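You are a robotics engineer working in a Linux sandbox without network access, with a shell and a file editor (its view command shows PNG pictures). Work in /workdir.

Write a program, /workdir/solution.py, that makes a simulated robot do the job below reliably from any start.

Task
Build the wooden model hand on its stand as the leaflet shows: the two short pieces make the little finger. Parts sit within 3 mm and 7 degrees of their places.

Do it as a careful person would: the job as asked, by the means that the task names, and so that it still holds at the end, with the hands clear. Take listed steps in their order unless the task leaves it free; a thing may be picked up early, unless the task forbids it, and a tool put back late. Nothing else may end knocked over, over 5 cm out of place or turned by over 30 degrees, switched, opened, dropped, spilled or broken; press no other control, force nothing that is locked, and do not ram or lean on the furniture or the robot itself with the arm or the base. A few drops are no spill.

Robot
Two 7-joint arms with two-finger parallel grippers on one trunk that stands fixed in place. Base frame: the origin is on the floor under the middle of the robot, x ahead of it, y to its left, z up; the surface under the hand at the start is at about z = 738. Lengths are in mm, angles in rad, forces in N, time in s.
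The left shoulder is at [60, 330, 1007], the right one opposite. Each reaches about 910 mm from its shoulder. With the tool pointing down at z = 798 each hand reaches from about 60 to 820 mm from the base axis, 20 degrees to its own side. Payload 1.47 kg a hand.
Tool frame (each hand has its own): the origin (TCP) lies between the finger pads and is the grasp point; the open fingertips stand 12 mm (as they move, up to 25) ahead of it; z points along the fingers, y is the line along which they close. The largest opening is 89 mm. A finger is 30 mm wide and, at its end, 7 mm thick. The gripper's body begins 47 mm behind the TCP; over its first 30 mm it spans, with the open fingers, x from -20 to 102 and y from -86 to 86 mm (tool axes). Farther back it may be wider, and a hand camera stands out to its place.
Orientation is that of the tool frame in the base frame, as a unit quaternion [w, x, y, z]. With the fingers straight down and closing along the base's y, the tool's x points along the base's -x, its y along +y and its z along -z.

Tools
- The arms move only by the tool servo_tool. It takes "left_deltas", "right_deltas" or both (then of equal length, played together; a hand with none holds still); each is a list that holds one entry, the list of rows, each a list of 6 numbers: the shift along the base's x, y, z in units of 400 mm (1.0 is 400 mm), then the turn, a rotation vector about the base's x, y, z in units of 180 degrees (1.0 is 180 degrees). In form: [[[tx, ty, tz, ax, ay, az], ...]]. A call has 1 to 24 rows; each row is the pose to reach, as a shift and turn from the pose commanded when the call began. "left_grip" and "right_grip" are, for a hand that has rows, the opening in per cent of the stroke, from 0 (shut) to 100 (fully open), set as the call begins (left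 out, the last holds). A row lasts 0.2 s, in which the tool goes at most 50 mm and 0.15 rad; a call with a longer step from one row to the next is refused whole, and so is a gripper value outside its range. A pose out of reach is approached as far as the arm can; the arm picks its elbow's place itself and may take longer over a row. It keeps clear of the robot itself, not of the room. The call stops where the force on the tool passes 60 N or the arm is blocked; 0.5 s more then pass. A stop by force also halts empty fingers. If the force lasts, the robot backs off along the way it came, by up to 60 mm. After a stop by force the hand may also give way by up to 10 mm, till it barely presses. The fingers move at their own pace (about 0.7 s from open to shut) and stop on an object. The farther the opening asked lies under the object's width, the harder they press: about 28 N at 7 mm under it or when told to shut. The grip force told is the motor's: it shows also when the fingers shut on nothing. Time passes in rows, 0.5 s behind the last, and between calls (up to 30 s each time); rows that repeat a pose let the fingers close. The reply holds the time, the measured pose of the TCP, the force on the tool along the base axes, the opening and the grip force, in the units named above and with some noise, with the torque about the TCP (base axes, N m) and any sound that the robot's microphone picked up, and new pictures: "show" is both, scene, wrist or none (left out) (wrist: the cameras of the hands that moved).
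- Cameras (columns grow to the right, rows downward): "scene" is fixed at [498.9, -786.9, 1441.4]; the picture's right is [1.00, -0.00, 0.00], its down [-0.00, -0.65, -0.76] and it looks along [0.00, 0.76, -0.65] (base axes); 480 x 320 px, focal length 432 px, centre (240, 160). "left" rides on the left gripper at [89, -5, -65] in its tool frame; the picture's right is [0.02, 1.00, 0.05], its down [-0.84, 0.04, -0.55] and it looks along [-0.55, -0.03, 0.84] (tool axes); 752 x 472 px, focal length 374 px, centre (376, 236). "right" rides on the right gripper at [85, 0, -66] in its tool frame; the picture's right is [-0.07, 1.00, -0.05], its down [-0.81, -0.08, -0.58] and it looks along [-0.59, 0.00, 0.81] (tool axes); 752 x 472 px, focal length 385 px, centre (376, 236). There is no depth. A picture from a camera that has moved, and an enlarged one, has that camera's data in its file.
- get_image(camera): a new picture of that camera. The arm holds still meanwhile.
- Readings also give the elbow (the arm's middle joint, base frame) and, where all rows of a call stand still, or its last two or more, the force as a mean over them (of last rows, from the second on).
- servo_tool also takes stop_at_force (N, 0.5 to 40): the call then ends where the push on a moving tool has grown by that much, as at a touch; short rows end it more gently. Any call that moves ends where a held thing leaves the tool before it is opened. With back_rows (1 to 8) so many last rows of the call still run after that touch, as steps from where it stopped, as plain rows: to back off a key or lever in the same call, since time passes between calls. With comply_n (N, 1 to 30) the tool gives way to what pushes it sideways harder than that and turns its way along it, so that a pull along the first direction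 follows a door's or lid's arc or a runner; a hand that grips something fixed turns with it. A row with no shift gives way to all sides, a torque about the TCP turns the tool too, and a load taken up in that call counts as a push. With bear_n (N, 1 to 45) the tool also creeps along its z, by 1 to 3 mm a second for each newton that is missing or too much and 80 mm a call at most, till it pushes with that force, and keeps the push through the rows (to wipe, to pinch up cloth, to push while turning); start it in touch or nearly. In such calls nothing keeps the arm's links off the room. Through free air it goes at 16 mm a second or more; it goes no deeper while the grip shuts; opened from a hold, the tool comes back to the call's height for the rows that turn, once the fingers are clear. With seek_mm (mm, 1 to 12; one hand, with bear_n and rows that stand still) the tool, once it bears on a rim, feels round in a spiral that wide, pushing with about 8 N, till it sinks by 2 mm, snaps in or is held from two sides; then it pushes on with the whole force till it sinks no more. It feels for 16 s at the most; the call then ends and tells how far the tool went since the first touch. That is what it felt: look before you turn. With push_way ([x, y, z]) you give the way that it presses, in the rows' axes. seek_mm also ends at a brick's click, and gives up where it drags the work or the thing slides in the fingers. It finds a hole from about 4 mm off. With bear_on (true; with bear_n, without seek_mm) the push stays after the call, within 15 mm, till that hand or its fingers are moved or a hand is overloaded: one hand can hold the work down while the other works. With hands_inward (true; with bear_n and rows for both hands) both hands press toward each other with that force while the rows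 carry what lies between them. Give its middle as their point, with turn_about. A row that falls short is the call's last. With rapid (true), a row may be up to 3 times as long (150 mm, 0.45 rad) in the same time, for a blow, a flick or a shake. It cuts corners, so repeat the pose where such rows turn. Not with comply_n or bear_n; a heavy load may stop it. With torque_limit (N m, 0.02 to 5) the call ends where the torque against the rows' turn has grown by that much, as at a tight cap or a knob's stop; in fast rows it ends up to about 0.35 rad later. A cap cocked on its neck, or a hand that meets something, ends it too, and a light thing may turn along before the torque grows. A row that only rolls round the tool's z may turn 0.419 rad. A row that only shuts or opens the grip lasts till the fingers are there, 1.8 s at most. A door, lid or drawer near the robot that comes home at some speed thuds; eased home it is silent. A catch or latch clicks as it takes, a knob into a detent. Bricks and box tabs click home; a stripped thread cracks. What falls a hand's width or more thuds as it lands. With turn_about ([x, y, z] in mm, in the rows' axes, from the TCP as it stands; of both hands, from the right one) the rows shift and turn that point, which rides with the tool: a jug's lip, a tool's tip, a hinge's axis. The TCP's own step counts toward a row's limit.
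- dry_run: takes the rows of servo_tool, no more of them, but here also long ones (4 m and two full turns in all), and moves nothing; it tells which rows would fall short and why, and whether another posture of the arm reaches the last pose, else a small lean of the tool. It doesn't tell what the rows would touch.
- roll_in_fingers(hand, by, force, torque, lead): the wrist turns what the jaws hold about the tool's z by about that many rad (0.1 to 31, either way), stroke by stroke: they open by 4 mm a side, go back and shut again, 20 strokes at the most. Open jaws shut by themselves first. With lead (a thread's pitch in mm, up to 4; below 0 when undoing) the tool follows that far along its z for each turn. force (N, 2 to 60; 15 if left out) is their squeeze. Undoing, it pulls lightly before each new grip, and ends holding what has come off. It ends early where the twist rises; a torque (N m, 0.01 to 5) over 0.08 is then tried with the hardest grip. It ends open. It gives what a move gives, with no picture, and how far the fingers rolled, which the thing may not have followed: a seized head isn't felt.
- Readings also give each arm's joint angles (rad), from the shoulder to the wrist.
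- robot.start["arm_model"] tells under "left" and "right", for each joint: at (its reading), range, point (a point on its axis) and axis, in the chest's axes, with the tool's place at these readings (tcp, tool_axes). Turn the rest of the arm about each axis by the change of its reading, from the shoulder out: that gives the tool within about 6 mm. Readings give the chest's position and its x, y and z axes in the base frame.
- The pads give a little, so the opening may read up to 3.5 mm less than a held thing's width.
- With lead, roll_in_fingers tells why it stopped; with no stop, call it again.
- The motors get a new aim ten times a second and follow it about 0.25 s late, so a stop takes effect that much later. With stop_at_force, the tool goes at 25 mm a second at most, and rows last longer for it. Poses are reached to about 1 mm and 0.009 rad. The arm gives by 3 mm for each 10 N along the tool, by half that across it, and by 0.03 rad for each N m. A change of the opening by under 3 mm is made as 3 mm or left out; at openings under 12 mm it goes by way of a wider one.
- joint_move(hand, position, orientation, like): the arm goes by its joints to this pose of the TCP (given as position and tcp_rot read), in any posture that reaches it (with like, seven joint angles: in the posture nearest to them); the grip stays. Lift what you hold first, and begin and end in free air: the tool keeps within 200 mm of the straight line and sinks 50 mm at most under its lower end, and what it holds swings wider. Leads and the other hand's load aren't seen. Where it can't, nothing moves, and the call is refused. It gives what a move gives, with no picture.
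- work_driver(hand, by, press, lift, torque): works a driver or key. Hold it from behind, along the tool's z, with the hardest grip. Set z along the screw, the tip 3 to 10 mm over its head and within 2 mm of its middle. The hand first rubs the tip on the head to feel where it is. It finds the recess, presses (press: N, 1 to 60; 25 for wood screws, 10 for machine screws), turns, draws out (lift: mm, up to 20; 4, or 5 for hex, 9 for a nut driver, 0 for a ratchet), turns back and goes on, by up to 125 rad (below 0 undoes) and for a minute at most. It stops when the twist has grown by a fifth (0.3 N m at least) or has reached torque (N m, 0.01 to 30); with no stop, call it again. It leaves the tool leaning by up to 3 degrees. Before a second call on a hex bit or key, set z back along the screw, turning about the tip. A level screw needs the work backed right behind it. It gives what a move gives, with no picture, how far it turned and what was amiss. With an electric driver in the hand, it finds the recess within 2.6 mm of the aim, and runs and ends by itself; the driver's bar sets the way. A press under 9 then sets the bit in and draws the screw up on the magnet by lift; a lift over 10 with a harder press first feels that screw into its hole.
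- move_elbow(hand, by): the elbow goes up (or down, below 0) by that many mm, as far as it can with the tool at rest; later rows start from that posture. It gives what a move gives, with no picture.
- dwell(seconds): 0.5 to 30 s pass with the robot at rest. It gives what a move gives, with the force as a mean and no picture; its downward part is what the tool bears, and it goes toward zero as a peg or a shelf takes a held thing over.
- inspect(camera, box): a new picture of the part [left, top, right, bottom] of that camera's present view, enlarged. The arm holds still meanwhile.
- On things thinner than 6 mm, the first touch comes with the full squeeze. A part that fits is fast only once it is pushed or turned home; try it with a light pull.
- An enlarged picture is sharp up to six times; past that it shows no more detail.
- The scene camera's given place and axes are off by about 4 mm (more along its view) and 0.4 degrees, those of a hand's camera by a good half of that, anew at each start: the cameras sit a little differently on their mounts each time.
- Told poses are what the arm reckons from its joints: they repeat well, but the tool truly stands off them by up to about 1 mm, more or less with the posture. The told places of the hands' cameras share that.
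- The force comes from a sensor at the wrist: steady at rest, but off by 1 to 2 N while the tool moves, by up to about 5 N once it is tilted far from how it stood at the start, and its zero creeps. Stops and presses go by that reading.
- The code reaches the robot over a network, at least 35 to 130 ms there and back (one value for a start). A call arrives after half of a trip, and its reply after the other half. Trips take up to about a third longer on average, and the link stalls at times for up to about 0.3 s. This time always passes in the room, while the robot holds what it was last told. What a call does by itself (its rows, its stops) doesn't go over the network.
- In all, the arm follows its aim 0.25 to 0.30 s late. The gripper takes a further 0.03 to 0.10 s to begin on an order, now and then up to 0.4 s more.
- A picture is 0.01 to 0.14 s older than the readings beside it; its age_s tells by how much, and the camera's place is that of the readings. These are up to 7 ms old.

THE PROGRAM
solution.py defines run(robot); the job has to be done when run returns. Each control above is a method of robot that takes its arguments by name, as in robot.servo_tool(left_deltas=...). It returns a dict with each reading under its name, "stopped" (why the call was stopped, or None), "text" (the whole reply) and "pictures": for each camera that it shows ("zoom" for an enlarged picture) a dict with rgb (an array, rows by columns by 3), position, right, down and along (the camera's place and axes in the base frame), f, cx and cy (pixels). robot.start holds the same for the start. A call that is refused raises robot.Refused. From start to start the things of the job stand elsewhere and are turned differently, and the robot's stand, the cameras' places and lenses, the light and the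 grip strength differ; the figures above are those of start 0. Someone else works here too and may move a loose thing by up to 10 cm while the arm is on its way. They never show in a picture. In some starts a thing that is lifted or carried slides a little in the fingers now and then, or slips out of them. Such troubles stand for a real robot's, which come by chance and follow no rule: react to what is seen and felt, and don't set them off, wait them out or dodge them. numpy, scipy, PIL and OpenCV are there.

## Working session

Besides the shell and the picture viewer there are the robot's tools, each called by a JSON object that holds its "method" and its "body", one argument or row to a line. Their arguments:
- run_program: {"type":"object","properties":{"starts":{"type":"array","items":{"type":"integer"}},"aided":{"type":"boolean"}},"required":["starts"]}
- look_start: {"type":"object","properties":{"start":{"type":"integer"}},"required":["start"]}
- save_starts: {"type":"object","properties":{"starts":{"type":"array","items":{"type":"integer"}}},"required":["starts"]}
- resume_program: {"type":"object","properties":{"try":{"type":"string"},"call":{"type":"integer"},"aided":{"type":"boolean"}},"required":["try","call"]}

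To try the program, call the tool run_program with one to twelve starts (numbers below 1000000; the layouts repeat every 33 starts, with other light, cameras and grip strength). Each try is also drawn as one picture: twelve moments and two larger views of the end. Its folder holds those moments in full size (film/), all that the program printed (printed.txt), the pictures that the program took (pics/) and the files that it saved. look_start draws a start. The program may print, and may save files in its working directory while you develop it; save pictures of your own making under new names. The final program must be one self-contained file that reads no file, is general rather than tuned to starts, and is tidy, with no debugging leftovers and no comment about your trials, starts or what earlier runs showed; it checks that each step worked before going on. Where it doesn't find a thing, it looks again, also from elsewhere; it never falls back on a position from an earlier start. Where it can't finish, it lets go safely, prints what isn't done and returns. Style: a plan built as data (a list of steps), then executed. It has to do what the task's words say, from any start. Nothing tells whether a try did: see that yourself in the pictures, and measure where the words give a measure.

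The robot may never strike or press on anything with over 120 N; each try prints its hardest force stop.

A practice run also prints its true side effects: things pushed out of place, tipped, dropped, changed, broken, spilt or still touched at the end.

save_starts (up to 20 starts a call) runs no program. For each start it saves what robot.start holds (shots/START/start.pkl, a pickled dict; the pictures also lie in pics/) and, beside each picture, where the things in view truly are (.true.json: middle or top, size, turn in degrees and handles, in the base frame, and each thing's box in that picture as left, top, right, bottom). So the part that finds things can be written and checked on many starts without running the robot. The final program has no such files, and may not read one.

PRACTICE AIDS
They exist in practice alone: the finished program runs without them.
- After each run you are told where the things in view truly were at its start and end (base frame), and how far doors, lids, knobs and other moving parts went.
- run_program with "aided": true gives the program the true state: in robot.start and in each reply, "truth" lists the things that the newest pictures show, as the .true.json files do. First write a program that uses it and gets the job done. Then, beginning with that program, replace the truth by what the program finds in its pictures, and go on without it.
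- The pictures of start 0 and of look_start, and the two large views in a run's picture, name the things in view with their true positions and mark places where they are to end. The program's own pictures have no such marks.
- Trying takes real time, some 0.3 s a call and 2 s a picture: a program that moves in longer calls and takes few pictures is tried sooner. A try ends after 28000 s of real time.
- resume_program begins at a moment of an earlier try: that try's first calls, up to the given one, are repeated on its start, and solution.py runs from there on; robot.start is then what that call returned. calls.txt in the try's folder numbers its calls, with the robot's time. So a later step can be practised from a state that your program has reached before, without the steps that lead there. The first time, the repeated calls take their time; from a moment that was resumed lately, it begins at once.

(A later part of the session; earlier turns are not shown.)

```bash
cd /workdir && cat src/a_*.py src/b_*.py src/c_*.py
```

```text
"""Builds the wooden model hand on its stand.

The parts are found by fitting their outlines to pictures from several sides.
Grasps and paths are searched with a model of the arms and of what stands on
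the table. Lengths are in mm, angles in rad; a pose is a 4 x 4 matrix.
"""
import contextlib
import functools
import itertools
from collections import Counter, namedtuple

import cv2
import numpy as np
from scipy import ndimage
from scipy.sparse.csgraph import dijkstra
from scipy.spatial import ConvexHull
from scipy.spatial.transform import Rotation

# ---------------------------------------------------------------- geometry

X, Y, Z = np.eye(3)


def first(candidates):
    """The first candidate that is not empty, or None."""
    return next(filter(None, candidates), None)


def unit(v):
    return v / np.maximum(np.linalg.norm(v, axis=-1, keepdims=True), 1e-9)


def shift(v):
    pose = np.eye(4)
    pose[:3, 3] = v
    return pose


def turn(rotvec):
    pose = np.eye(4)
    pose[:3, :3] = cv2.Rodrigues(np.array(rotvec, float))[0]
    return pose


def inverse(pose):
    return np.linalg.inv(pose)


def carry(pose, points):
    return np.asarray(points, float) @ pose[:3, :3].T + pose[:3, 3]


def nudged(pose, move, rotvec=(0, 0, 0), about=None):
    """The pose turned about a point (its origin by default) and moved, in base axes."""
    about = pose[:3, 3] if about is None else about
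    return shift(about + move) @ turn(rotvec) @ shift(-about) @ pose


def between(a, b):
    """The shift and the rotation vector that lead from pose a to pose b."""
    return b[:3, 3] - a[:3, 3], Rotation.from_matrix(b[:3, :3] @ a[:3, :3].T).as_rotvec()


def distance(a, b):
    return float(np.linalg.norm(b[:3, 3] - a[:3, 3]))


def angle(u, v):
    return float(np.arccos(np.clip(unit(u) @ unit(v), -1, 1)))


def heading(v):
    return float(np.arctan2(v[1], v[0]))


def corners(low, high):
    return np.array(list(itertools.product(*zip(low, high))), float)


def lattice(low, high, step):
    axes = [np.arange(np.floor(a / step), np.ceil(b / step) + 1) * step for a, b in zip(low, high)]
    return np.stack(np.meshgrid(*axes, indexing="ij"), -1).reshape(-1, len(axes))


# ------------------------------------------------------ shapes of the parts
# Every part is a union of convex solids, at the kit's nominal size, with its
# origin in the middle of its underside. The true size is measured as a factor.

Solid = namedtuple("Solid", "points look")


def loft(sections, power=2.0, count=40):
    """Points of oval sections, each given as (half width, half depth, height)."""
    a = np.linspace(0, 2 * np.pi, count, endpoint=False)
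    c, s = (np.sign(v) * np.abs(v) ** (2 / power) for v in (np.cos(a), np.sin(a)))
    return np.vstack([np.c_[w * c, d * s, np.full(count, z)] for w, d, z in sections])


def turned(profile, place=np.eye(4), look="wood"):
    return Solid(carry(place, loft([(r, r, z) for r, z in profile])), look)


PEG_LENGTH = 11.5
TENON_LENGTH = 16.0


def peg(place):
    return turned([(2.9, 0), (2.9, 10.2), (1.7, PEG_LENGTH)], place, "peg")


def ball(r):
    return turned([(r - 2.35, 0), (r - 1.05, 2), (r - 0.45, 4.2), (r - 1.2, 8)])


def joint(r, length):
    body = [(r - 0.3, 8), (r, 9.2), (0.94 * r, length - 1.2), (0.82 * r, length)]
    return [ball(r), turned(body), peg(shift(length * Z))]


def fingertip(r, waist, length):
    lower = [(r - 0.3, 8), (r, 9.2), (0.945 * r, waist - 1), (0.87 * r, waist)]
    ring = [(0.9 * r, waist), (0.875 * r, waist + 2), (0.825 * r, waist + 5)]
    upper = [(0.885 * r, waist + 5), (0.92 * r, waist + 6), (0.82 * r, length - 0.34 * r),
             (0.68 * r, length - 0.11 * r), (0.4 * r, length)]
    return [ball(r), turned(lower), turned(ring), turned(upper)]


SEATS = {
    "wrist": shift([0, 0, 46.2]),
    "thumb": shift([-50, 0, 36.6]) @ turn(-np.radians(35) * Y),
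    "index": shift([-33, 0, 78.5]),
    "middle": shift([-11, 0, 83.5]),
    "ring": shift([11, 0, 79.5]),
    "little": shift([32.5, 0, 73.5]),
    "long joint": shift([0, 0, 35.4]),
    "short joint": shift([0, 0, 23.5]),
}
FINGERS = ("index", "middle", "ring", "little")


def palm():
    body = [(21.1, 12.6, 0), (23.8, 14.9, 2), (32.7, 16.7, 18), (40, 16, 36),
            (43.7, 13.5, 60), (42.8, 11.6, 70), (40.5, 9.3, 72)]
    root = [(7.1, -30), (12.6, -18), (11.8, -1.5), (10.7, 0)]
    knuckle = [(10.3, -12), (9.5, -0.9), (8.2, 0)]
    solids = [Solid(loft(body, 3.4), "wood"), turned(root, SEATS["thumb"]), peg(SEATS["thumb"])]
    for finger in FINGERS:
        solids += [turned(knuckle, SEATS[finger]), peg(SEATS[finger])]
    return solids


def stand():
    tenon = np.vstack([corners([-11.15, -5.1, 46], [11.15, 5.1, 61.3]),
                       corners([-9.9, -4, 46], [9.9, 4, 62.2])])
    return [turned([(52.5, 0), (55, 2.5), (55, 12.8), (53.9, 15.1)], look="dark"),
            turned([(24.4, 16), (20.8, 34.9), (17, 37)]),
            turned([(16, 37), (19, 42), (18.2, 44.6), (17.4, 46.2)]),
            Solid(tenon, "tenon")]


SHAPES = {
    "stand": stand(),
    "palm": palm(),
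    "thumb": fingertip(11.5, 28.5, 56),
    "long joint": joint(9.3, 35.4),
    "short joint": joint(8.1, 23.5),
    "long tip": fingertip(8.6, 24.8, 49.1),
    "short tip": fingertip(7.5, 18.5, 36.2),
}
HEIGHT = {kind: max(s.points[:, 2].max() for s in solids) for kind, solids in SHAPES.items()}
RADIUS = {kind: max(s.points[:, 1].max() for s in solids) for kind, solids in SHAPES.items()}


def sampled(solids, step=2.5):
    """Points on a shape's skin, and a few in its wood and in the air around it."""
    points = np.vstack([solid.points for solid in solids])
    grid = lattice(points.min(0) - 9, points.max(0) + 9, step)
    height, normal = np.full(len(grid), np.inf), np.zeros_like(grid)
    wooden = np.zeros(len(grid), bool)
    for solid in solids:
        faces = ConvexHull(solid.points).equations
        near = np.flatnonzero(np.all((grid > solid.points.min(0) - 9)
                                     & (grid < solid.points.max(0) + 9), 1))
        over = np.float32(grid[near]) @ np.float32(faces[:, :3].T) + np.float32(faces[:, 3])
        closer = over.max(1) < height[near]
        height[near[closer]] = over.max(1)[closer]
        normal[near[closer]] = faces[over.argmax(1)[closer], :3]
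        wooden[near[closer]] = solid.look != "dark"
    shell = np.abs(height) < 0.5 * step
    some = np.random.default_rng(0).permutation
    return (grid[shell] - height[shell, None] * normal[shell],
            some(grid[wooden & (height < -1)])[:150],
            some(grid[wooden & (height > 4) & (height < 9)])[:200])


SKIN, INSIDE, AROUND = (dict(zip(SHAPES, clouds)) for clouds in zip(*map(sampled, SHAPES.values())))
BOX = {kind: np.array([[skin.min(0), skin.max(0)]]) for kind, skin in SKIN.items()}
PIECES = ("thumb", "long joint", "short joint", "long tip", "short tip")


class Part:
    """A part of the kit where it is believed to be, with the pieces that are built onto it."""

    def __init__(self, kind, pose, built=()):
        self.kind = kind
        self.pose = pose
        self.built = list(built)
        self.support = self.evidence = self.merit = 0.0

    @property
    def upright(self):
        return self.pose[2, 2] > 0.7

    def copy(self):
        return Part(self.kind, self.pose, self.built)

    def members(self):
        return [(self.kind, np.eye(4))] + [(step.kind, step.seat) for step in self.built]

    def solids(self, scale):
        """Its solids in the base frame, without the pegs that pieces cover."""
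        taken = np.array([carry(step.seat, 7 * Z) for step in self.built]).reshape(-1, 3)
        solids = [(carry(seat, points), look) for kind, seat in self.members() for points, look in SHAPES[kind]]
        return [Solid(carry(self.pose, scale * points), look) for points, look in solids
                if look != "peg" or np.all(np.linalg.norm(taken - points.mean(0), axis=1) > 2)]

    def points(self, clouds, scale):
        return np.vstack([carry(self.pose, scale * carry(seat, clouds[kind]))
                          for kind, seat in self.members()])

    def middle(self, scale):
        return carry(self.pose, HEIGHT[self.kind] * scale / 2 * Z)

    def seat(self, step, scale):
        """The pose in which the step's part sits on this one."""
        return self.pose @ shift((scale - 1) * step.seat[:3, 3]) @ step.seat


# ---------------------------------------------------------------- the plan

Step = namedtuple("Step", "name kind seat")

PLAN = [
    Step("palm", "palm", SEATS["wrist"]),
    Step("thumb", "thumb", SEATS["thumb"]),
    Step("index finger's joint", "long joint", SEATS["index"]),
    Step("middle finger's joint", "long joint", SEATS["middle"]),
    Step("ring finger's joint", "long joint", SEATS["ring"]),
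    Step("little finger's joint", "short joint", SEATS["little"]),
    Step("index finger's tip", "long tip", SEATS["index"] @ SEATS["long joint"]),
    Step("middle finger's tip", "long tip", SEATS["middle"] @ SEATS["long joint"]),
    Step("ring finger's tip", "long tip", SEATS["ring"] @ SEATS["long joint"]),
    Step("little finger's tip", "short tip", SEATS["little"] @ SEATS["short joint"]),
]


# ----------------------------------------------------- shape of the gripper

def finger_reach(opening):
    """How far the fingertips stand ahead of the TCP."""
    return np.sqrt(55.0 ** 2 - (opening / 2 - 8.7) ** 2) - 30.0


def finger_boxes(opening):
    """Pads, ribs and links of both fingers as (low, high) corners in the tool frame."""
    y, tip = opening / 2, finger_reach(opening)
    one = np.array([
        [[-15.5, y, tip - 40], [15.5, y + 7, tip]],
        [[-8, y + 2, tip - 50], [8, y + 14, tip - 9]],
        [[-15, min(y + 4, 20), -50], [15, y + 17, tip - 40]],
        [[-7, y + 14, -50], [7, y + 30, tip - 45]],
    ])
    other = one.copy()
    other[:, :, 1] = -one[:, ::-1, 1]
    return np.stack([one, other], 1).reshape(-1, 2, 3)


BODY_BOXES = np.array([
    [[-22, -52, -85], [22, 52, -47]],
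    [[-37, -52, -160], [37, 52, -85]],
    [[-58, -18, -122], [-32, 18, -84]],
    [[70, -21, -104], [114, 21, -60]],
    [[30, -15, -135], [95, 15, -90]],
    [[-45, -45, -260], [45, 45, -160]],
], float)


@functools.lru_cache
def hand_boxes(opening):
    wide = opening / 2 + 42
    return np.vstack([finger_boxes(opening), [[[-10, -wide, -88], [10, wide, -42]]], BODY_BOXES])


# ------------------------------------------------------------------ vision

class Optics:
    """What the pictures have taught: the kit's size and how each camera really sits."""

    def __init__(self):
        self.gains = {name: np.ones(3) for name in ("left", "right", "scene")}
        self.reset()

    def reset(self):
        self.scale = 1.0
        self.trim = {name: np.zeros(6) for name in self.gains}

    def balance(self, camera, rgb):
        """Takes the brightest things in a whole picture as white."""
        pixels = cv2.blur(np.float32(rgb), (3, 3))[::4, ::4].reshape(-1, 3) + 1
        white = np.median(pixels[pixels.min(1) >= np.percentile(pixels.min(1), 95)], 0)
        self.gains[camera] = np.clip(white[1] / white, 0.9, 1.1)


# Outline points, the normals of the planes through them and the camera, how far out
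# along those the edge lies, mm per pixel, how sure the edge is and how sure it should be.
Edges = namedtuple("Edges", "points planes gap grain trust expected")


def camera_pose(picture):
    pose = shift(picture["position"])
    pose[:3, :3] = np.array([picture[k] for k in ("right", "down", "along")]).T
    return pose


class View:
    """One picture, with its colour maps and a mask of what hides the table."""

    def __init__(self, picture, camera, optics):
        self.camera, self.optics = camera, optics
        self.told = camera_pose(picture)
        self.f = picture["f"]
        self.middle = np.array([picture["cx"], picture["cy"]]) - 0.5
        self.rgb = picture["rgb"]
        r, g, b = cv2.split(cv2.GaussianBlur(np.float32(self.rgb * optics.gains[camera]), (0, 0), 0.9))
        total = r + g + b + 60
        self.warmth = (1.3 * r - 0.3 * g - b) / total
        self.redness = (r - g) / total
        self.light = (r + g + b) / 3
        self.hidden = np.zeros(r.shape, np.uint8)
        self.slack = np.zeros(3)
        self.doubt = 0.4
        self.mend_glare()

    def mend_glare(self):
        """Gives overexposed patches the colour of wood where wood surrounds them."""
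        patches, count = ndimage.label((cv2.blur(self.rgb[..., 0], (3, 3)) > 240) & (self.warmth < 0.09))
        borders = cv2.dilate(np.float32(patches), None) * (patches == 0)
        wooden = ndimage.sum((self.warmth >= 0.09) - 0.22, borders, np.arange(count + 1)) > 0
        self.warmth[wooden[patches] & (patches > 0)] = 0.12

    @property
    def pose(self):
        trim = self.optics.trim[self.camera]
        return shift(self.slack) @ self.told @ shift(trim[:3]) @ turn(trim[3:])

    def stuffs(self):
        """Masks of wood, of the green mat, and of other pale and dark things."""
        wood = (self.warmth > 0.065) & (self.redness > -0.01)
        mat = (self.redness < min(0.33 * np.percentile(self.redness, 4), -0.01)) & ~wood
        dark = self.light < 0.5 * np.percentile(self.light, 98)
        other = ~wood & ~mat
        masks = np.dstack([wood, mat, other & ~dark, other & dark])
        return np.float32(masks & (self.hidden == 0)[..., None])

    def project(self, points):
        """Pixels and depths of points given in the base frame."""
        pose = self.pose
        local = (points - pose[:3, 3]) @ pose[:3, :3]
        depth = np.maximum(local[..., 2], 1.0)
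        return self.middle + self.f * local[..., :2] / depth[..., None], depth

    def read(self, image, pixels, outside=0, smooth=False):
        """The image's values at these pixels."""
        return ndimage.map_coordinates(image, [pixels[..., 1], pixels[..., 0]],
                                       order=int(smooth), cval=outside)

    def paint(self, mask, points, margin=0.0):
        """Fills the outline of a convex solid, widened by a margin in mm."""
        pixels, depth = self.project(points)
        if depth.min() > 1:
            hull = cv2.convexHull(np.int32(np.clip(np.round(pixels), -20000, 20000)))
            cv2.fillConvexPoly(mask, hull, 1)
            if margin:
                width = int(min(2 * margin * self.f / depth.mean(), 200)) + 1
                cv2.polylines(mask, [hull], True, 1, width)

    def depth_of(self, solid):
        return self.project(solid.points.mean(0))[1]

    def cover(self, solids, margin=0.0):
        """The mask of what the wooden ones of these solids cover."""
        mask = np.zeros_like(self.hidden)
        for solid in solids:
            if solid.look != "dark":
                self.paint(mask, solid.points, margin)
        return mask

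    def surroundings(self, part, parts):
        """Masks of what may stand in front of the part, and of the other parts behind it."""
        depth = max(map(self.depth_of, part.solids(self.optics.scale)))
        solids = [s for other in set(parts) - {part} for s in other.solids(self.optics.scale)]
        return (self.cover([s for s in solids if self.depth_of(s) < depth], 0.7) | self.hidden,
                self.cover([s for s in solids if self.depth_of(s) >= depth], 0.7))

    def rim(self, points):
        """Points along a convex solid's outline, and the outward normals in the picture."""
        pixels, depth = self.project(points)
        order = cv2.convexHull(np.float32(pixels), returnPoints=False)[:, 0]
        order = np.r_[order, order[0]]
        sides = np.diff(pixels[order], axis=0)
        ends = np.r_[0, np.cumsum(np.linalg.norm(sides, axis=1) + 1e-9)]
        step = max(2.0, self.f / depth.mean(), ends[-1] / 150)
        at = np.arange(step / 2, ends[-1], step)
        side = np.searchsorted(ends, at) - 1
        share = ((at - ends[side]) / (ends[side + 1] - ends[side]))[:, None]
        found = points[order[side]] * (1 - share) + points[order[side + 1]] * share
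        return found, unit(sides[side][:, ::-1] * [1, -1])

    def outline(self, part, surroundings, reach):
        """The part's outline as far as it is in sight: points, normals and looks."""
        solids = part.solids(self.optics.scale)
        rims = [self.rim(solid.points) for solid in solids]
        points, normals = (np.vstack(column) for column in zip(*rims))
        looks = np.concatenate([[s.look] * len(rim[0]) for s, rim in zip(solids, rims)])
        pixels, depth = self.project(points)
        front, behind = surroundings
        beyond = pixels + 2.5 * normals
        far = beyond + ((reach + 1.5) * self.f / depth)[:, None] * normals
        clear = (self.read(front, beyond, 1) | self.read(front, pixels - normals, 1)) == 0
        clear &= self.read(behind, beyond) <= self.read(behind, far)
        clear &= (self.read(self.cover(solids), pixels + 1.5 * normals) == 0) | np.isin(looks, ("peg", "tenon"))
        return points[clear], normals[clear], looks[clear]

    def edges(self, part, surroundings, reach):
        """Seeks the picture's edges within reach (mm) of the part's outline."""
        points, normals, looks = self.outline(part, surroundings, reach)
        if not len(points):
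            return None
        pixels, depth = self.project(points)
        grain = depth / self.f
        span = int(np.clip(reach / grain.mean(), 2, 120)) + 1
        steps = np.arange(-span - 2, span + 3)
        line = pixels[:, None] + steps[:, None] * normals[:, None]
        values = np.array([self.read(image, line, np.nan, True)
                           for image in (self.warmth, self.redness, self.light)])
        values[:, self.read(self.hidden, line) > 0] = np.nan
        warmth, redness, light = values[0], values[1], values[2] + 20
        colour = np.array([warmth * light, 1.5 * redness * light, 0.2 * light])
        change = np.linalg.norm(colour[..., 1:-3] - colour[..., 3:-1]
                                + 0.5 * (colour[..., :-4] - colour[..., 4:]), axis=0)
        middle, before, after = change[:, 1:-1], change[:, :-2], change[:, 2:]
        warmer, redder, lighter = (v[:, 1:-5] - v[:, 5:-1] for v in (warmth, redness, 0.2 * np.log(light)))
        wood = warmth > 0.055
        dark, pegs = (looks == "dark")[:, None], (looks == "peg")[:, None] & wood[:, 5:-1]
        cue = np.select([dark, pegs], [redder - lighter, warmer - lighter], warmer)
        contrast = middle / light[:, 3:-3]
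        peak = (middle >= before) & (middle > after) & (contrast > 0.045)
        peak &= np.where(dark | pegs, cue > 0.02, (warmth[:, 1:-5] > 0.04) | (light[:, 1:-5] > 250))
        merit = np.where(peak, np.minimum(contrast, 0.1) + np.clip(cue, 0, 0.15), 0)
        best = (np.arange(len(points)), np.argmax(merit * np.exp(-(steps[3:-3] / span) ** 2), 1))
        bend = np.minimum(before[best] - 2 * middle[best] + after[best], -1e-9)
        offset = steps[3:-3][best[1]] + 0.5 * (before[best] - after[best]) / bend
        trust = np.where(merit[best] > 0, np.clip(cue[best] / 0.06, 0.3, 1), 0)
        expected = np.where(wood[:, span + 5] & wood[:, span] & (looks == "wood"), 0.3, 1.0)
        planes = np.c_[normals, -np.sum(normals * (pixels - self.middle), 1) / self.f]
        gap = np.where(trust > 0, offset, 0) * grain / np.linalg.norm(planes, axis=1)
        return Edges(points, unit(planes) @ self.pose[:3, :3].T, gap, grain, trust,
                     np.maximum(expected, trust))


UPRIGHT = np.array([20, 20, 1.0, 1e-4, 1e-4, 0.5])
OPTICS_SPREAD = {"scale": [0.05], "left": [2.0] * 3 + [0.004] * 3, "right": [2.0] * 3 + [0.004] * 3,
                 "scene": [5.0] * 3 + [0.008] * 3}


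def fit(parts, views, spread=UPRIGHT, reaches=(6, 4, 2.5, 1.5, 1), around=(), calibrate=()):
    """Moves the parts till their outlines lie on the pictures' edges.

    spread tells how far a part may shift and turn (its own axes). calibrate names what
    else is fitted: the kit's "scale" and the seats of cameras. Each part's support
    becomes the share of its outline that was found; its evidence also grows with the length.
    """
    if not views:
        return
    optics = views[0].optics
    cameras = list(optics.trim)
    size = 6 * len(parts)
    trims = size + 1
    slacks = trims + 6 * len(cameras)
    spreads = np.concatenate([np.broadcast_to(spread, (len(parts), 6)).ravel(),
                              *(np.multiply(OPTICS_SPREAD[name], 1 if name in calibrate else 1e-4)
                                for name in ("scale", *cameras)),
                              np.repeat([view.doubt for view in views], 3)])
    spreads[[6 * p + 5 for p, part in enumerate(parts) if part.kind in PIECES]] = 1e-4
    gone = np.zeros(len(spreads))
    gone[trims:slacks] = np.concatenate([optics.trim[c] * (c in calibrate) for c in cameras])
    for view in views:
        view.slack = np.zeros(3)
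    surroundings = {}
    for reach in reaches:
        normal = np.diag(spreads ** -2.0)
        pull = -gone / spreads ** 2
        tally = np.zeros((len(parts), 2))
        pivots = [part.middle(optics.scale) for part in parts]
        for v, view in enumerate(views):
            eye, axes = view.pose[:3, 3], view.pose[:3, :3]
            for p, part in enumerate(parts):
                if (v, p) not in surroundings or len(parts) > 1:
                    surroundings[v, p] = view.surroundings(part, [*parts, *around])
                edges = view.edges(part, surroundings[v, p], reach)
                if edges is None:
                    continue
                points, planes, gap, grain, trust, expected = edges
                tally[p] += trust @ np.exp(-(gap / (0.6 + 0.7 * grain)) ** 2), expected.sum()
                weight = trust / ((0.3 + grain) * (1 + (gap / (0.35 * reach + 0.5 * grain)) ** 2)) ** 2
                own = part.pose[:3, :3]
                slope = np.c_[planes @ own, np.cross(points - pivots[p], planes) @ own,
                              np.sum(planes * (points - part.pose[:3, 3]), 1),
                              -planes @ axes, -np.cross(points - eye, planes) @ axes, -planes]
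                trim = trims + 6 * cameras.index(view.camera)
                at = np.r_[6 * p:6 * p + 6, size, trim:trim + 6, slacks + 3 * v:slacks + 3 * v + 3]
                normal[np.ix_(at, at)] += slope.T @ (slope * weight[:, None])
                pull[at] += slope.T @ (weight * gap)
        change = np.linalg.solve(normal, pull)
        gone += change
        for p, part in enumerate(parts):
            part.pose = nudged(part.pose, *change[6 * p:6 * p + 6].reshape(2, 3) @ part.pose[:3, :3].T, pivots[p])
            part.support, part.evidence = tally[p, 0] / (tally[p, 1] + 5), tally[p] @ [1, -0.4]
        optics.scale *= 1 + change[size]
        for camera, step in zip(cameras, change[trims:slacks].reshape(-1, 6)):
            optics.trim[camera] += step
        for view, step in zip(views, change[slacks:].reshape(-1, 3)):
            view.slack = view.slack + step
```

```bash
cd /workdir && cat src/d_*.py src/e_*.py
```

```text
# -------------------------------------------------------------------- arms

STROKE = 88.7
EASY_POSTURE = np.array([0, 0, 0, 1.7, 0, 1.3, 0])
SKEW = np.cross(np.eye(3)[:, None], -np.eye(3))

# A grip's tool pose is given in the frame of the part.
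Grip = namedtuple("Grip", "cost tool width")


class Setback(Exception):
    """A step did not go as planned; it may be tried anew."""


class Link:
    """The robot's controls and its latest readings."""

    def __init__(self, robot):
        self.robot = robot
        self.readings = robot.start

    def call(self, control, **arguments):
        try:
            reply = getattr(self.robot, control)(**arguments)
        except self.robot.Refused as refusal:
            raise Setback(f"{control} was refused: {refusal}") from None
        if "left_position" in reply:
            self.readings = reply
        return reply


class Arm:
    """One arm: its readings, its kinematics and its plain moves."""

    def __init__(self, link, name):
        self.link, self.name = link, name
        start = link.robot.start
        model = start["arm_model"][name]
        chest = np.array(start["chest position"], float)
        self.zero = np.array(model["at"])
        self.limits = np.array(model["range"]) + [0.12, -0.12]
        self.limits[3] = [0.72, 2.75]
        self.points = np.array(model["point"]) + chest
        self.axes = unit(np.array(model["axis"], float))
        self.skews = np.einsum("ji,ikl->jkl", self.axes, SKEW)
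        self.tool = shift(model["tcp"] + chest)
        self.tool[:3, :3] = Rotation.from_matrix(np.array(model["tool_axes"]).T).as_matrix()
        self.shoulder = self.points[0]
        self.side = np.sign(self.shoulder[1])
        self.mount = inverse(self.pose) @ camera_pose(start["pictures"][name])
        self.held = None
        self.grip = None

    @property
    def pose(self):
        w, x, y, z = self.link.readings[f"{self.name}_tcp_rot"]
        pose = shift(self.link.readings[f"{self.name}_position"])
        pose[:3, :3] = Rotation.from_quat([x, y, z, w]).as_matrix()
        return pose

    @property
    def joints(self):
        return np.array(self.link.readings[f"{self.name}_joint angles"], float)

    @property
    def opening(self):
        return self.link.readings[f"{self.name}_opening"]

    def frames(self, joints):
        """The tool's pose, and a point and the axis of each joint."""
        a = (joints - self.zero)[:, None, None]
        turns = np.eye(3) + np.sin(a) * self.skews + (1 - np.cos(a)) * (self.skews @ self.skews)
        chain = np.tile(np.eye(4), (7, 1, 1))
        chain[:, :3, :3] = turns
        chain[:, :3, 3] = self.points - np.einsum("jkl,jl->jk", turns, self.points)
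        for j in range(1, 7):
            chain[j] = chain[j - 1] @ chain[j]
        points = np.einsum("jkl,jl->jk", chain[:, :3, :3], self.points) + chain[:, :3, 3]
        return chain[6] @ self.tool, points, np.einsum("jkl,jl->jk", chain[:, :3, :3], self.axes)

    def skeleton(self, joints):
        """Points along the middle of the links, from the shoulder to the flange."""
        tool, points, _ = self.frames(joints)
        knots = [points[0], points[3], points[4], carry(tool, -250 * Z), carry(tool, -200 * Z)]
        return np.vstack([np.linspace(a, b, n) for a, b, n in zip(knots, knots[1:], (6, 8, 3, 2))])

    def hulls(self):
        """Convex solids that enclose the arm as it stands, each with a margin."""
        hand = [(carry(self.pose, corners(*box)), 1.0 if i < 2 else 3.0)
                for i, box in enumerate(hand_boxes(self.opening))]
        bones = self.skeleton(self.joints)
        return hand + [(bones[i:i + 2], 62.0) for i in range(len(bones) - 1)]

    def strain(self, tools):
        """A quick cost of one or many poses, from how far the arm stretches and the wrist rolls."""
        x, z, tcp = (tools[..., :3, column] for column in (0, 2, 3))
        out = tcp - 247 * z - self.shoulder
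        across = unit(out - np.sum(out * z, -1, keepdims=True) * z)
        stretch = np.linalg.norm(out - 76 * across, axis=-1)
        roll = np.arccos(np.clip(np.sum(unit(across + 0.5 * Z) * x, -1), -1, 1))
        return np.where(stretch > 640, np.inf, (np.maximum(stretch - 540, 0) / 70) ** 2 + 0.15 * roll ** 2)

    def slope(self, joints, goal):
        """How the tool's pose changes with the joints, and how far it is from the goal."""
        tool, points, axes = self.frames(joints)
        move, rotvec = between(tool, goal)
        return np.vstack([np.cross(axes, tool[:3, 3] - points).T / 300, axes.T]), np.r_[move / 300, rotvec]

    def posture(self, goal):
        """Joint angles for this pose with the elbow up, or None."""
        hand = carry(goal, [[0, 0, 20], [100, 0, -80], [0, 0, -200]]) - self.shoulder
        if np.isinf(self.strain(goal)) or np.hypot(*hand.T[:2]).min() < 150:
            return None
        rest = EASY_POSTURE.copy()
        rest[0] = self.axes[0, 2] * heading(carry(goal, -247 * Z) - self.shoulder)
        joints = rest.copy()
        weights = np.array([0.3, 0, 0.6, 0, 0.15, 0, 0])
        for count in range(40):
            slope, error = self.slope(joints, goal)
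            if count > 10 and np.abs(error).max() < 3e-4:
                joints[6] = (joints[6] + np.pi) % (2 * np.pi) - np.pi
                inside = np.all((joints > self.limits[:, 0]) & (joints < self.limits[:, 1]))
                nimble = np.linalg.svd(slope, compute_uv=False)[-1] > 0.04
                return joints if inside and nimble else None
            solver = np.linalg.solve(slope @ slope.T + 1e-4 * np.eye(6), slope).T
            ease = weights * (rest - joints) * (count < 10)
            step = solver @ (error - slope @ ease) + ease
            joints += step * min(1, 0.6 / max(np.abs(step).max(), 1e-9))
            joints[3] = max(joints[3], 0.55)
        return None

    def withdrawn(self, joints, height, pull):
        """The nearest posture that has the TCP at least this high, and so much nearer to the trunk."""
        goal = self.frames(joints)[0]
        goal[:3, 3] = [*goal[:2, 3] - pull * unit(goal[:2, 3]), max(goal[2, 3], height)]
        for _ in range(6):
            slope, error = self.slope(joints, goal)
            step = slope.T @ np.linalg.solve(slope @ slope.T + 0.003 * np.eye(6), error)
            joints = np.clip(joints + 0.8 * step, *self.limits.T)
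        return joints

    def aimed(self, eye, target, roll=0.0):
        """The tool's pose that has the camera look from the eye at the target."""
        along = unit(target - eye)
        right = unit(np.cross(along, Z + 0.5 * X))
        pose = shift(eye)
        pose[:3, :3] = np.array([right, np.cross(along, right), along]).T
        return pose @ turn(roll * Z) @ inverse(self.mount)

    def lookouts(self, eye, target):
        away = unit((eye - self.shoulder) * [1, 1, 0])
        return (self.aimed(eye + out * away, target, roll) for out in (0, 40, -40, 90, -100) for roll in (0, 0.8, -0.8))

    def hold(self, part, width):
        self.held, self.grip = part, Grip(0, inverse(part.pose) @ self.pose, width)

    def moved(self, reply):
        """Carries the held part's pose along, and notices if it is gone."""
        if self.held:
            self.held.pose = self.pose @ inverse(self.grip.tool)
            if self.opening < 1.2:
                part, self.held = self.held, None
                raise Setback(f"the {part.kind} is no longer in the fingers")
        return reply["stopped"]

    def servo(self, rows, **options):
        rows = [[float(v) for v in np.r_[move / 400, rotvec / np.pi]] for move, rotvec in rows]
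        return self.moved(self.link.call("servo_tool", **{f"{self.name}_deltas": [rows]}, **options))

    def slide(self, goal, pace=20.0, force=None):
        """Goes straight to the goal, by pace mm a row; returns why it stopped, if it did."""
        move, rotvec = between(self.pose, goal)
        if np.linalg.norm(rotvec) < 0.009:
            rotvec = np.zeros(3)
        count = int(np.clip(np.ceil(max(np.linalg.norm(move) / pace,
                                        np.linalg.norm(rotvec) / 0.1)), 1, 23))
        shares = [*np.arange(1, count + 1) / count, 1.0]
        options = {"stop_at_force": force} if force else {}
        return self.servo([(move * s, rotvec * s) for s in shares], **options)

    def set_opening(self, width):
        percent = float(np.clip(100 * width / STROKE, 0, 100))
        self.servo([(np.zeros(3), np.zeros(3))] * 3, **{f"{self.name}_grip": percent})

    def swing(self, joints, halvings=2):
        """Goes by the joints to this posture, in shorter legs if the robot refuses a long one."""
        goal = self.frames(joints)[0]
        x, y, z, w = Rotation.from_matrix(goal[:3, :3]).as_quat().tolist()
        try:
            reply = self.link.call("joint_move", hand=self.name, position=goal[:3, 3].tolist(),
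                                   orientation=[w, x, y, z], like=joints.tolist())
        except Setback:
            if not halvings:
                raise
            self.swing((self.joints + joints) / 2, halvings - 1)
            self.swing(joints, halvings - 1)
            return
        stopped = self.moved(reply)
        if distance(self.pose, goal) > 10:
            raise Setback(f"the {self.name} arm fell short: {stopped}")


# --------------------------------------------- finding what is on the table

WOOD, MAT, PALE, DARK = range(4)
TABLE_GUESS = 740.0
CELL = 4.0
GRID_LOW = np.array([180.0, -600.0])
GRID_SIZE = (220, 350)
BOARD_HEIGHT = 12.0
LEAFLET_LEAN = np.radians(28)


def summed(views, images, z):
    """The sum of the views' images, laid on the cells of a level plane."""
    plane = np.array([[0, CELL, GRID_LOW[0]], [CELL, 0, GRID_LOW[1]], [0, 0, z], [0, 0, 1]])
    total = 0
    for view, image in zip(views, images):
        lens = np.array([[view.f, 0, view.middle[0]], [0, view.f, view.middle[1]], [0, 0, 1]])
        total += cv2.warpPerspective(image, lens @ inverse(view.pose)[:3] @ plane, GRID_SIZE[::-1],
                                     flags=cv2.INTER_LINEAR | cv2.WARP_INVERSE_MAP)
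    return total


def shares(views, stuffs, z):
    """For each cell of a level plane, the share of the views that show each stuff there."""
    counts = summed(views, stuffs, z)
    seen = counts.sum(2, keepdims=True)
    return counts / np.maximum(seen, 1) * (seen > 2.5)


def table_height(views, guess):
    """The height at which the views agree best on where the mat shows."""
    stuffs = [view.stuffs() for view in views]
    heights = guess + np.arange(-36, 37, 2.0)
    mats = [shares(views, stuffs, z)[..., MAT] for z in heights]
    return heights[np.argmax([np.sum(np.square(np.gradient(mat))) for mat in mats])]


def places_of(cells):
    return GRID_LOW + CELL * np.asarray(cells)


def cells_at(image, places):
    return ndimage.map_coordinates(image, ((places - GRID_LOW) / CELL).T, order=0)


Leaflet = namedtuple("Leaflet", "middle back right half")


def longest_edge(points, ways):
    """The longest straight run among border points that face the same way."""
    line = max(((np.abs((points - p) @ w) < 6) & (ways @ w > 0.95) for p, w in zip(points, ways)), key=np.sum)
    edge, back = points[line], unit(ways[line].mean(0))
    along = np.linalg.svd(edge - edge.mean(0), full_matrices=False)[2][0]
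    back = unit(back - (back @ along) * along)
    right = back[::-1] * [1, -1]
    stations = np.sort((edge - edge.mean(0)) @ right)
    run = max(np.split(stations, np.flatnonzero(np.diff(stations) > 130) + 1), key=len)
    return Leaflet(edge.mean(0) + right * (run[0] + run[-1]) / 2, back, right, np.ptp(run) / 2 + 15)


def peaks(image, blur, count):
    """The places of an image's highest peaks."""
    image = ndimage.gaussian_filter(image, blur / CELL)
    tops = np.argwhere((image == ndimage.maximum_filter(image, 5)) & (image > 0.02 * image.max()))
    return places_of(tops[np.argsort(-image[tuple(tops.T)])[:count]])


def spins(count):
    return [turn(2 * np.pi * k / count * Z) for k in range(count)]


def freedom(part):
    """How far a part that rests on the table may shift and turn, in its own axes."""
    vertical = np.abs(part.pose[2, :3]) > 0.7
    rocking = 0.1 if part.kind == "palm" and not vertical[2] else 1e-4
    return np.r_[np.where(vertical, 1.0, 20), np.where(vertical, 0.5, rocking)]


def lying_poses(kind, scale, count):
    """The poses of a part that lies on the origin, pointing so many ways."""
    tilt, sides = (0.03, (1,)) if kind in PIECES else (0.1, (1, -1))
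    return [spin @ shift(0.94 * RADIUS[kind] * scale * Z) @ turn(side * (np.pi / 2 + tilt) * X)
            @ shift(-HEIGHT[kind] * scale / 2 * Z) for spin in spins(count) for side in sides]


def merit(part):
    return part.merit


class Survey:
    """What a set of whole pictures from several sides shows on the table."""

    def __init__(self, views, table):
        self.views, self.table = views, table
        self.optics = views[0].optics
        stuffs = [view.stuffs() for view in views]
        self.ground = shares(views, stuffs, table)
        self.raised = shares(views, stuffs, table + BOARD_HEIGHT)
        self.plain = self.raised[..., PALE] + self.raised[..., DARK]
        mat = ndimage.binary_opening(self.ground[..., MAT] > 0.6, iterations=2)
        top = np.zeros(GRID_SIZE, np.uint8)
        if mat.any():
            cv2.fillConvexPoly(top, cv2.convexHull(np.int32(np.argwhere(mat)[:, ::-1])), 1)
        self.inland = ndimage.binary_erosion(top, iterations=8)
        self.leaflets = self.find_leaflets()
        self.top = ndimage.binary_dilation(top, iterations=4) & ~self.under_leaflets()
        votes = [np.dstack([cv2.erode(1.6 * s[..., MAT] + 0.8 * (s[..., PALE] + s[..., DARK]), None),
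                            s.sum(2)]) for s in stuffs]
        layers = [summed(views, votes, table + h) for h in np.arange(0, 245, CELL)]
        self.wood = np.dstack([np.exp(-a[..., 0]) * (a[..., 1] > 2.5) for a in layers])
        self.parts = []

    def find_leaflets(self):
        """The lower edges of the kit's leaflet and of one that stands to its right."""
        mat = self.ground[..., MAT]
        pale = ndimage.gaussian_filter(self.ground[..., PALE] - mat, 1.0)
        slope = np.dstack(np.gradient(pale))
        border = (np.linalg.norm(slope, axis=2) > 0.15) & (np.abs(pale) < 0.4)
        points, ways = places_of(np.argwhere(border)), unit(slope[border])
        likely = np.sum(ways * unit(points), 1) > 0.25
        likely &= (cells_at(mat, points - 10 * ways) > 0.6) & (cells_at(pale, points + 10 * ways) > 0.4)
        for depth in (60, 100, 135):
            likely &= cells_at(mat, points + depth * ways) < 0.5
        leaflets = []
        while len(leaflets) < 2 and likely.sum() > 20:
            leaflet = longest_edge(points[likely], ways[likely])
            if leaflet.half < 45:
                break
            leaflets.append(leaflet)
            likely &= (ways @ leaflet.back > 0.8) & ((points - leaflet.middle) @ leaflet.right > leaflet.half)
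        return leaflets

    def under_leaflets(self):
        places = places_of(np.dstack(np.indices(GRID_SIZE)))
        under = np.zeros(GRID_SIZE, bool)
        for middle, back, right, half in self.leaflets:
            under |= ((places - middle) @ back > 0) & (np.abs((places - middle) @ right) < half)
        return under

    def wood_at(self, points):
        cells = (points - np.r_[GRID_LOW, self.table]) / CELL
        return ndimage.map_coordinates(self.wood, np.moveaxis(cells, -1, 0), order=0)

    def likeness(self, kind, poses):
        """How much more wood there is inside the part than around it, at each pose."""
        inside, around = (
            self.wood_at(probes[kind] * self.optics.scale @ poses[:, :3, :3].transpose(0, 2, 1)
                         + poses[:, None, :3, 3]).mean(1) for probes in (INSIDE, AROUND))
        return inside - around

    def likeliest(self, kind, place, levels, rests):
        offsets = lattice([-2, -2], [2, 2], 1) * (2 if kind in PIECES else 5)
        spots = [shift([*place + offset, self.table + level]) for offset in offsets for level in levels]
        poses = (np.array(spots)[:, None] @ np.array(rests)).reshape(-1, 4, 4)
        likeness = self.likeness(kind, poses)
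        return poses[likeness.argmax()], likeness.max()

    def guesses(self, kind, place, levels):
        """The likeliest poses of a part near a place, upright or lying, and their likeness."""
        scale = self.optics.scale
        large = kind not in PIECES
        rests = spins(24 if large else 1) + (lying_poses(kind, scale, 24) if kind != "stand" else [])
        pose, likeness = self.likeliest(kind, place, levels, rests)
        if large or pose[2, 2] < 0.5:
            return [pose, nudged(pose, 0 * Z, np.pi * Z, Part(kind, pose).middle(scale))], likeness
        return [shift([*pose[:2, 3], self.table + level]) for level in levels], likeness

    def levels_at(self, place):
        """The heights above the table on which a piece may rest: its own, and that of the board."""
        row, column = np.int32((place - GRID_LOW) / CELL)
        below = self.plain[max(row - 4, 0):row + 5, max(column - 4, 0):column + 5]
        return [0, BOARD_HEIGHT * self.optics.scale][:1 + (below.mean() > 0.25)]

    def match(self, kind, poses, close_ups=(), built=()):
        """The part at that one of the poses which fits the pictures best."""
        tries = [Part(kind, pose, built) for pose in poses]
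        near = [p for p in self.parts if np.linalg.norm(p.pose[:3, 3] - poses[0][:3, 3]) < 160]
        for part in tries:
            fit([part], [*self.views, *close_ups], freedom(part), (5, 3, 2, 2), near)
            part.merit = part.support + 0.5 * self.likeness(kind, part.pose[None])[0]
        return max(tries, key=merit)

    def accept(self, part):
        """Notes a part as found and takes its wood out of the search."""
        self.parts.append(part)
        skin = carry(part.pose, SKIN[part.kind] * self.optics.scale)
        cells = np.round((skin - np.r_[GRID_LOW, self.table]) / CELL).astype(int)
        low = np.maximum(cells.min(0) - 4, 0)
        block = self.wood[tuple(slice(a, b) for a, b in zip(low, cells.max(0) + 5))]
        mask = np.zeros(block.shape, bool)
        mask[tuple(np.clip(cells - low, 0, np.array(block.shape) - 1).T)] = True
        block[ndimage.binary_fill_holes(ndimage.binary_dilation(mask))] = 0

    def stand_places(self):
        """Where wood stands in the middle of a plain ring."""
        ring = np.abs(np.hypot(*np.indices((25, 25)) - 12) * CELL - 40) < 6
        ringed = ndimage.percentile_filter(self.plain, 30, footprint=ring)
        return self.bulks(self.wood[..., 2:16].mean(2) * ringed)

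    def bulks(self, column):
        return peaks((column - ndimage.gaussian_filter(column, 40 / CELL)) * self.top, 12, 12)

    def find_large(self, kind, places, level=0.0, built=()):
        """The stand or the palm at one of these places."""
        guesses = sorted((self.guesses(kind, place, [level]) for place in places), key=lambda g: -g[1])
        found = [self.match(kind, poses, built=built) for poses, likeness in guesses[:4] if likeness > 0.15]
        if not found or max(map(merit, found)) < 0.45:
            raise Setback(f"the {kind} is not in sight")
        return self.match(kind, [max(found, key=merit).pose], built=built)

    def find_pieces(self, wanted, close_ups, mistakes):
        """Accepts as many of the wanted pieces as can be made out; doubtful ones get close-ups."""
        scale, wanted, found = self.optics.scale, list(wanted), []

        def readings(place, margin, extra=()):
            guesses = {kind: self.guesses(kind, place, self.levels_at(place)) for kind in sorted(set(wanted))}
            enough = max([0.5] + [likeness for _, likeness in guesses.values()]) - margin
            parts = [self.match(kind, poses, extra) for kind, (poses, likeness) in guesses.items()
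                     if likeness > enough]
            for part in parts:
                part.merit -= 0.12 * sum(part.kind == old.kind and overlap(part, old) for old in mistakes)
            return parts

        def overlap(a, b):
            return np.linalg.norm((a.middle(scale) - b.middle(scale))[:2]) < 13

        def take(tries, enough):
            for part in sorted(tries, key=merit, reverse=True):
                if part.merit > enough and part.kind in wanted and not any(overlap(part, p) for p in found):
                    self.accept(part)
                    wanted.remove(part.kind)
                    found.append(part)

        column = self.wood[..., 2:12].mean(2) + self.wood[..., 2:4].mean(2) / 2
        places = peaks((column - ndimage.grey_opening(column, 9)) * self.top, 4, 30)
        tries = [readings(place, 0.2) for place in places]
        take(sum(tries, []), 1.12)
        doubtful = [(max(map(merit, parts)), tuple(place)) for place, parts in zip(places, tries)
                    if parts and wanted and not any(overlap(parts[0], p) for p in found)]
        take([part for _, place in sorted(doubtful, reverse=True)[:len(wanted) + 2]
              for part in readings(np.array(place), 0.45, close_ups(np.r_[place, self.table + 25], 45))], 0.88)
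        return found

    def clutter(self):
        """Points, each with a radius, on all that is no part of the kit."""
        places = places_of(np.dstack(np.indices(GRID_SIZE)))
        open_top = self.inland & ~self.under_leaflets()
        boards = ndimage.binary_opening((self.plain > 0.6) & (self.raised[..., MAT] < 0.15), iterations=2) & self.top
        heights = np.where(ndimage.binary_erosion(boards, iterations=3), 17.5, 11.0) * self.optics.scale
        clouds = [padded(np.c_[places[boards], self.table + heights[boards]], 2.0)]
        for part in self.parts:
            skin = np.ones(GRID_SIZE, bool)
            skin[tuple(np.int32((part.points(SKIN, self.optics.scale)[:, :2] - GRID_LOW) / CELL + 0.5).T)] = False
            open_top &= ndimage.distance_transform_edt(skin) * CELL > 14
        wood = ndimage.maximum_filter(self.wood, (1, 1, 3))[..., 4:] > 0.45
        heights = CELL * (3 + np.cumprod(wood, 2).sum(2)) * open_top
        heights[heights > 80] += 40
        for height in np.arange(14, heights.max(), 6.0):
            clouds.append(padded(np.insert(places[heights > height], 2, self.table + height, 1), 4.0))
        return np.vstack([*clouds, self.backdrop()])

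    def backdrop(self):
        """Points, each with a radius, on the leaflets and on the wall behind them."""
        clouds = [np.zeros((0, 4))]
        for middle, back, right, half in self.leaflets:
            across, up = lattice([-half, 0], [half, 285], 15).T
            sheet = middle + np.outer(across, right) + np.outer(up * np.tan(LEAFLET_LEAN) + 6, back)
            clouds.append(padded(np.c_[sheet, self.table + up], 13.0 + 0.05 * up))
        for middle, back, right, _ in self.leaflets[:1]:
            across, up = lattice([-800, 0], [800, 800], 60).T
            clouds.append(padded(np.c_[middle + np.outer(across, right) + 235 * back, self.table + up], 45.0))
        return np.vstack(clouds)

    def free_spots(self):
        """Places on the bare mat, the handiest first."""
        bare = (self.ground[..., MAT] > 0.5) & ~self.under_leaflets()
        space = np.minimum(ndimage.distance_transform_edt(bare) * CELL, 80)
        places = places_of(np.dstack(np.indices(GRID_SIZE)))
        worth = np.where(space > 40, space - 0.2 * np.linalg.norm(places - [480, 0], axis=2), -np.inf)
        spots = []
        while len(spots) < 7 and np.isfinite(worth.max()):
            spots.append(places.reshape(-1, 2)[worth.argmax()])
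            worth[np.linalg.norm(places - spots[-1], axis=2) < 90] = -np.inf
        return [np.r_[spot, self.table] for spot in spots]
```

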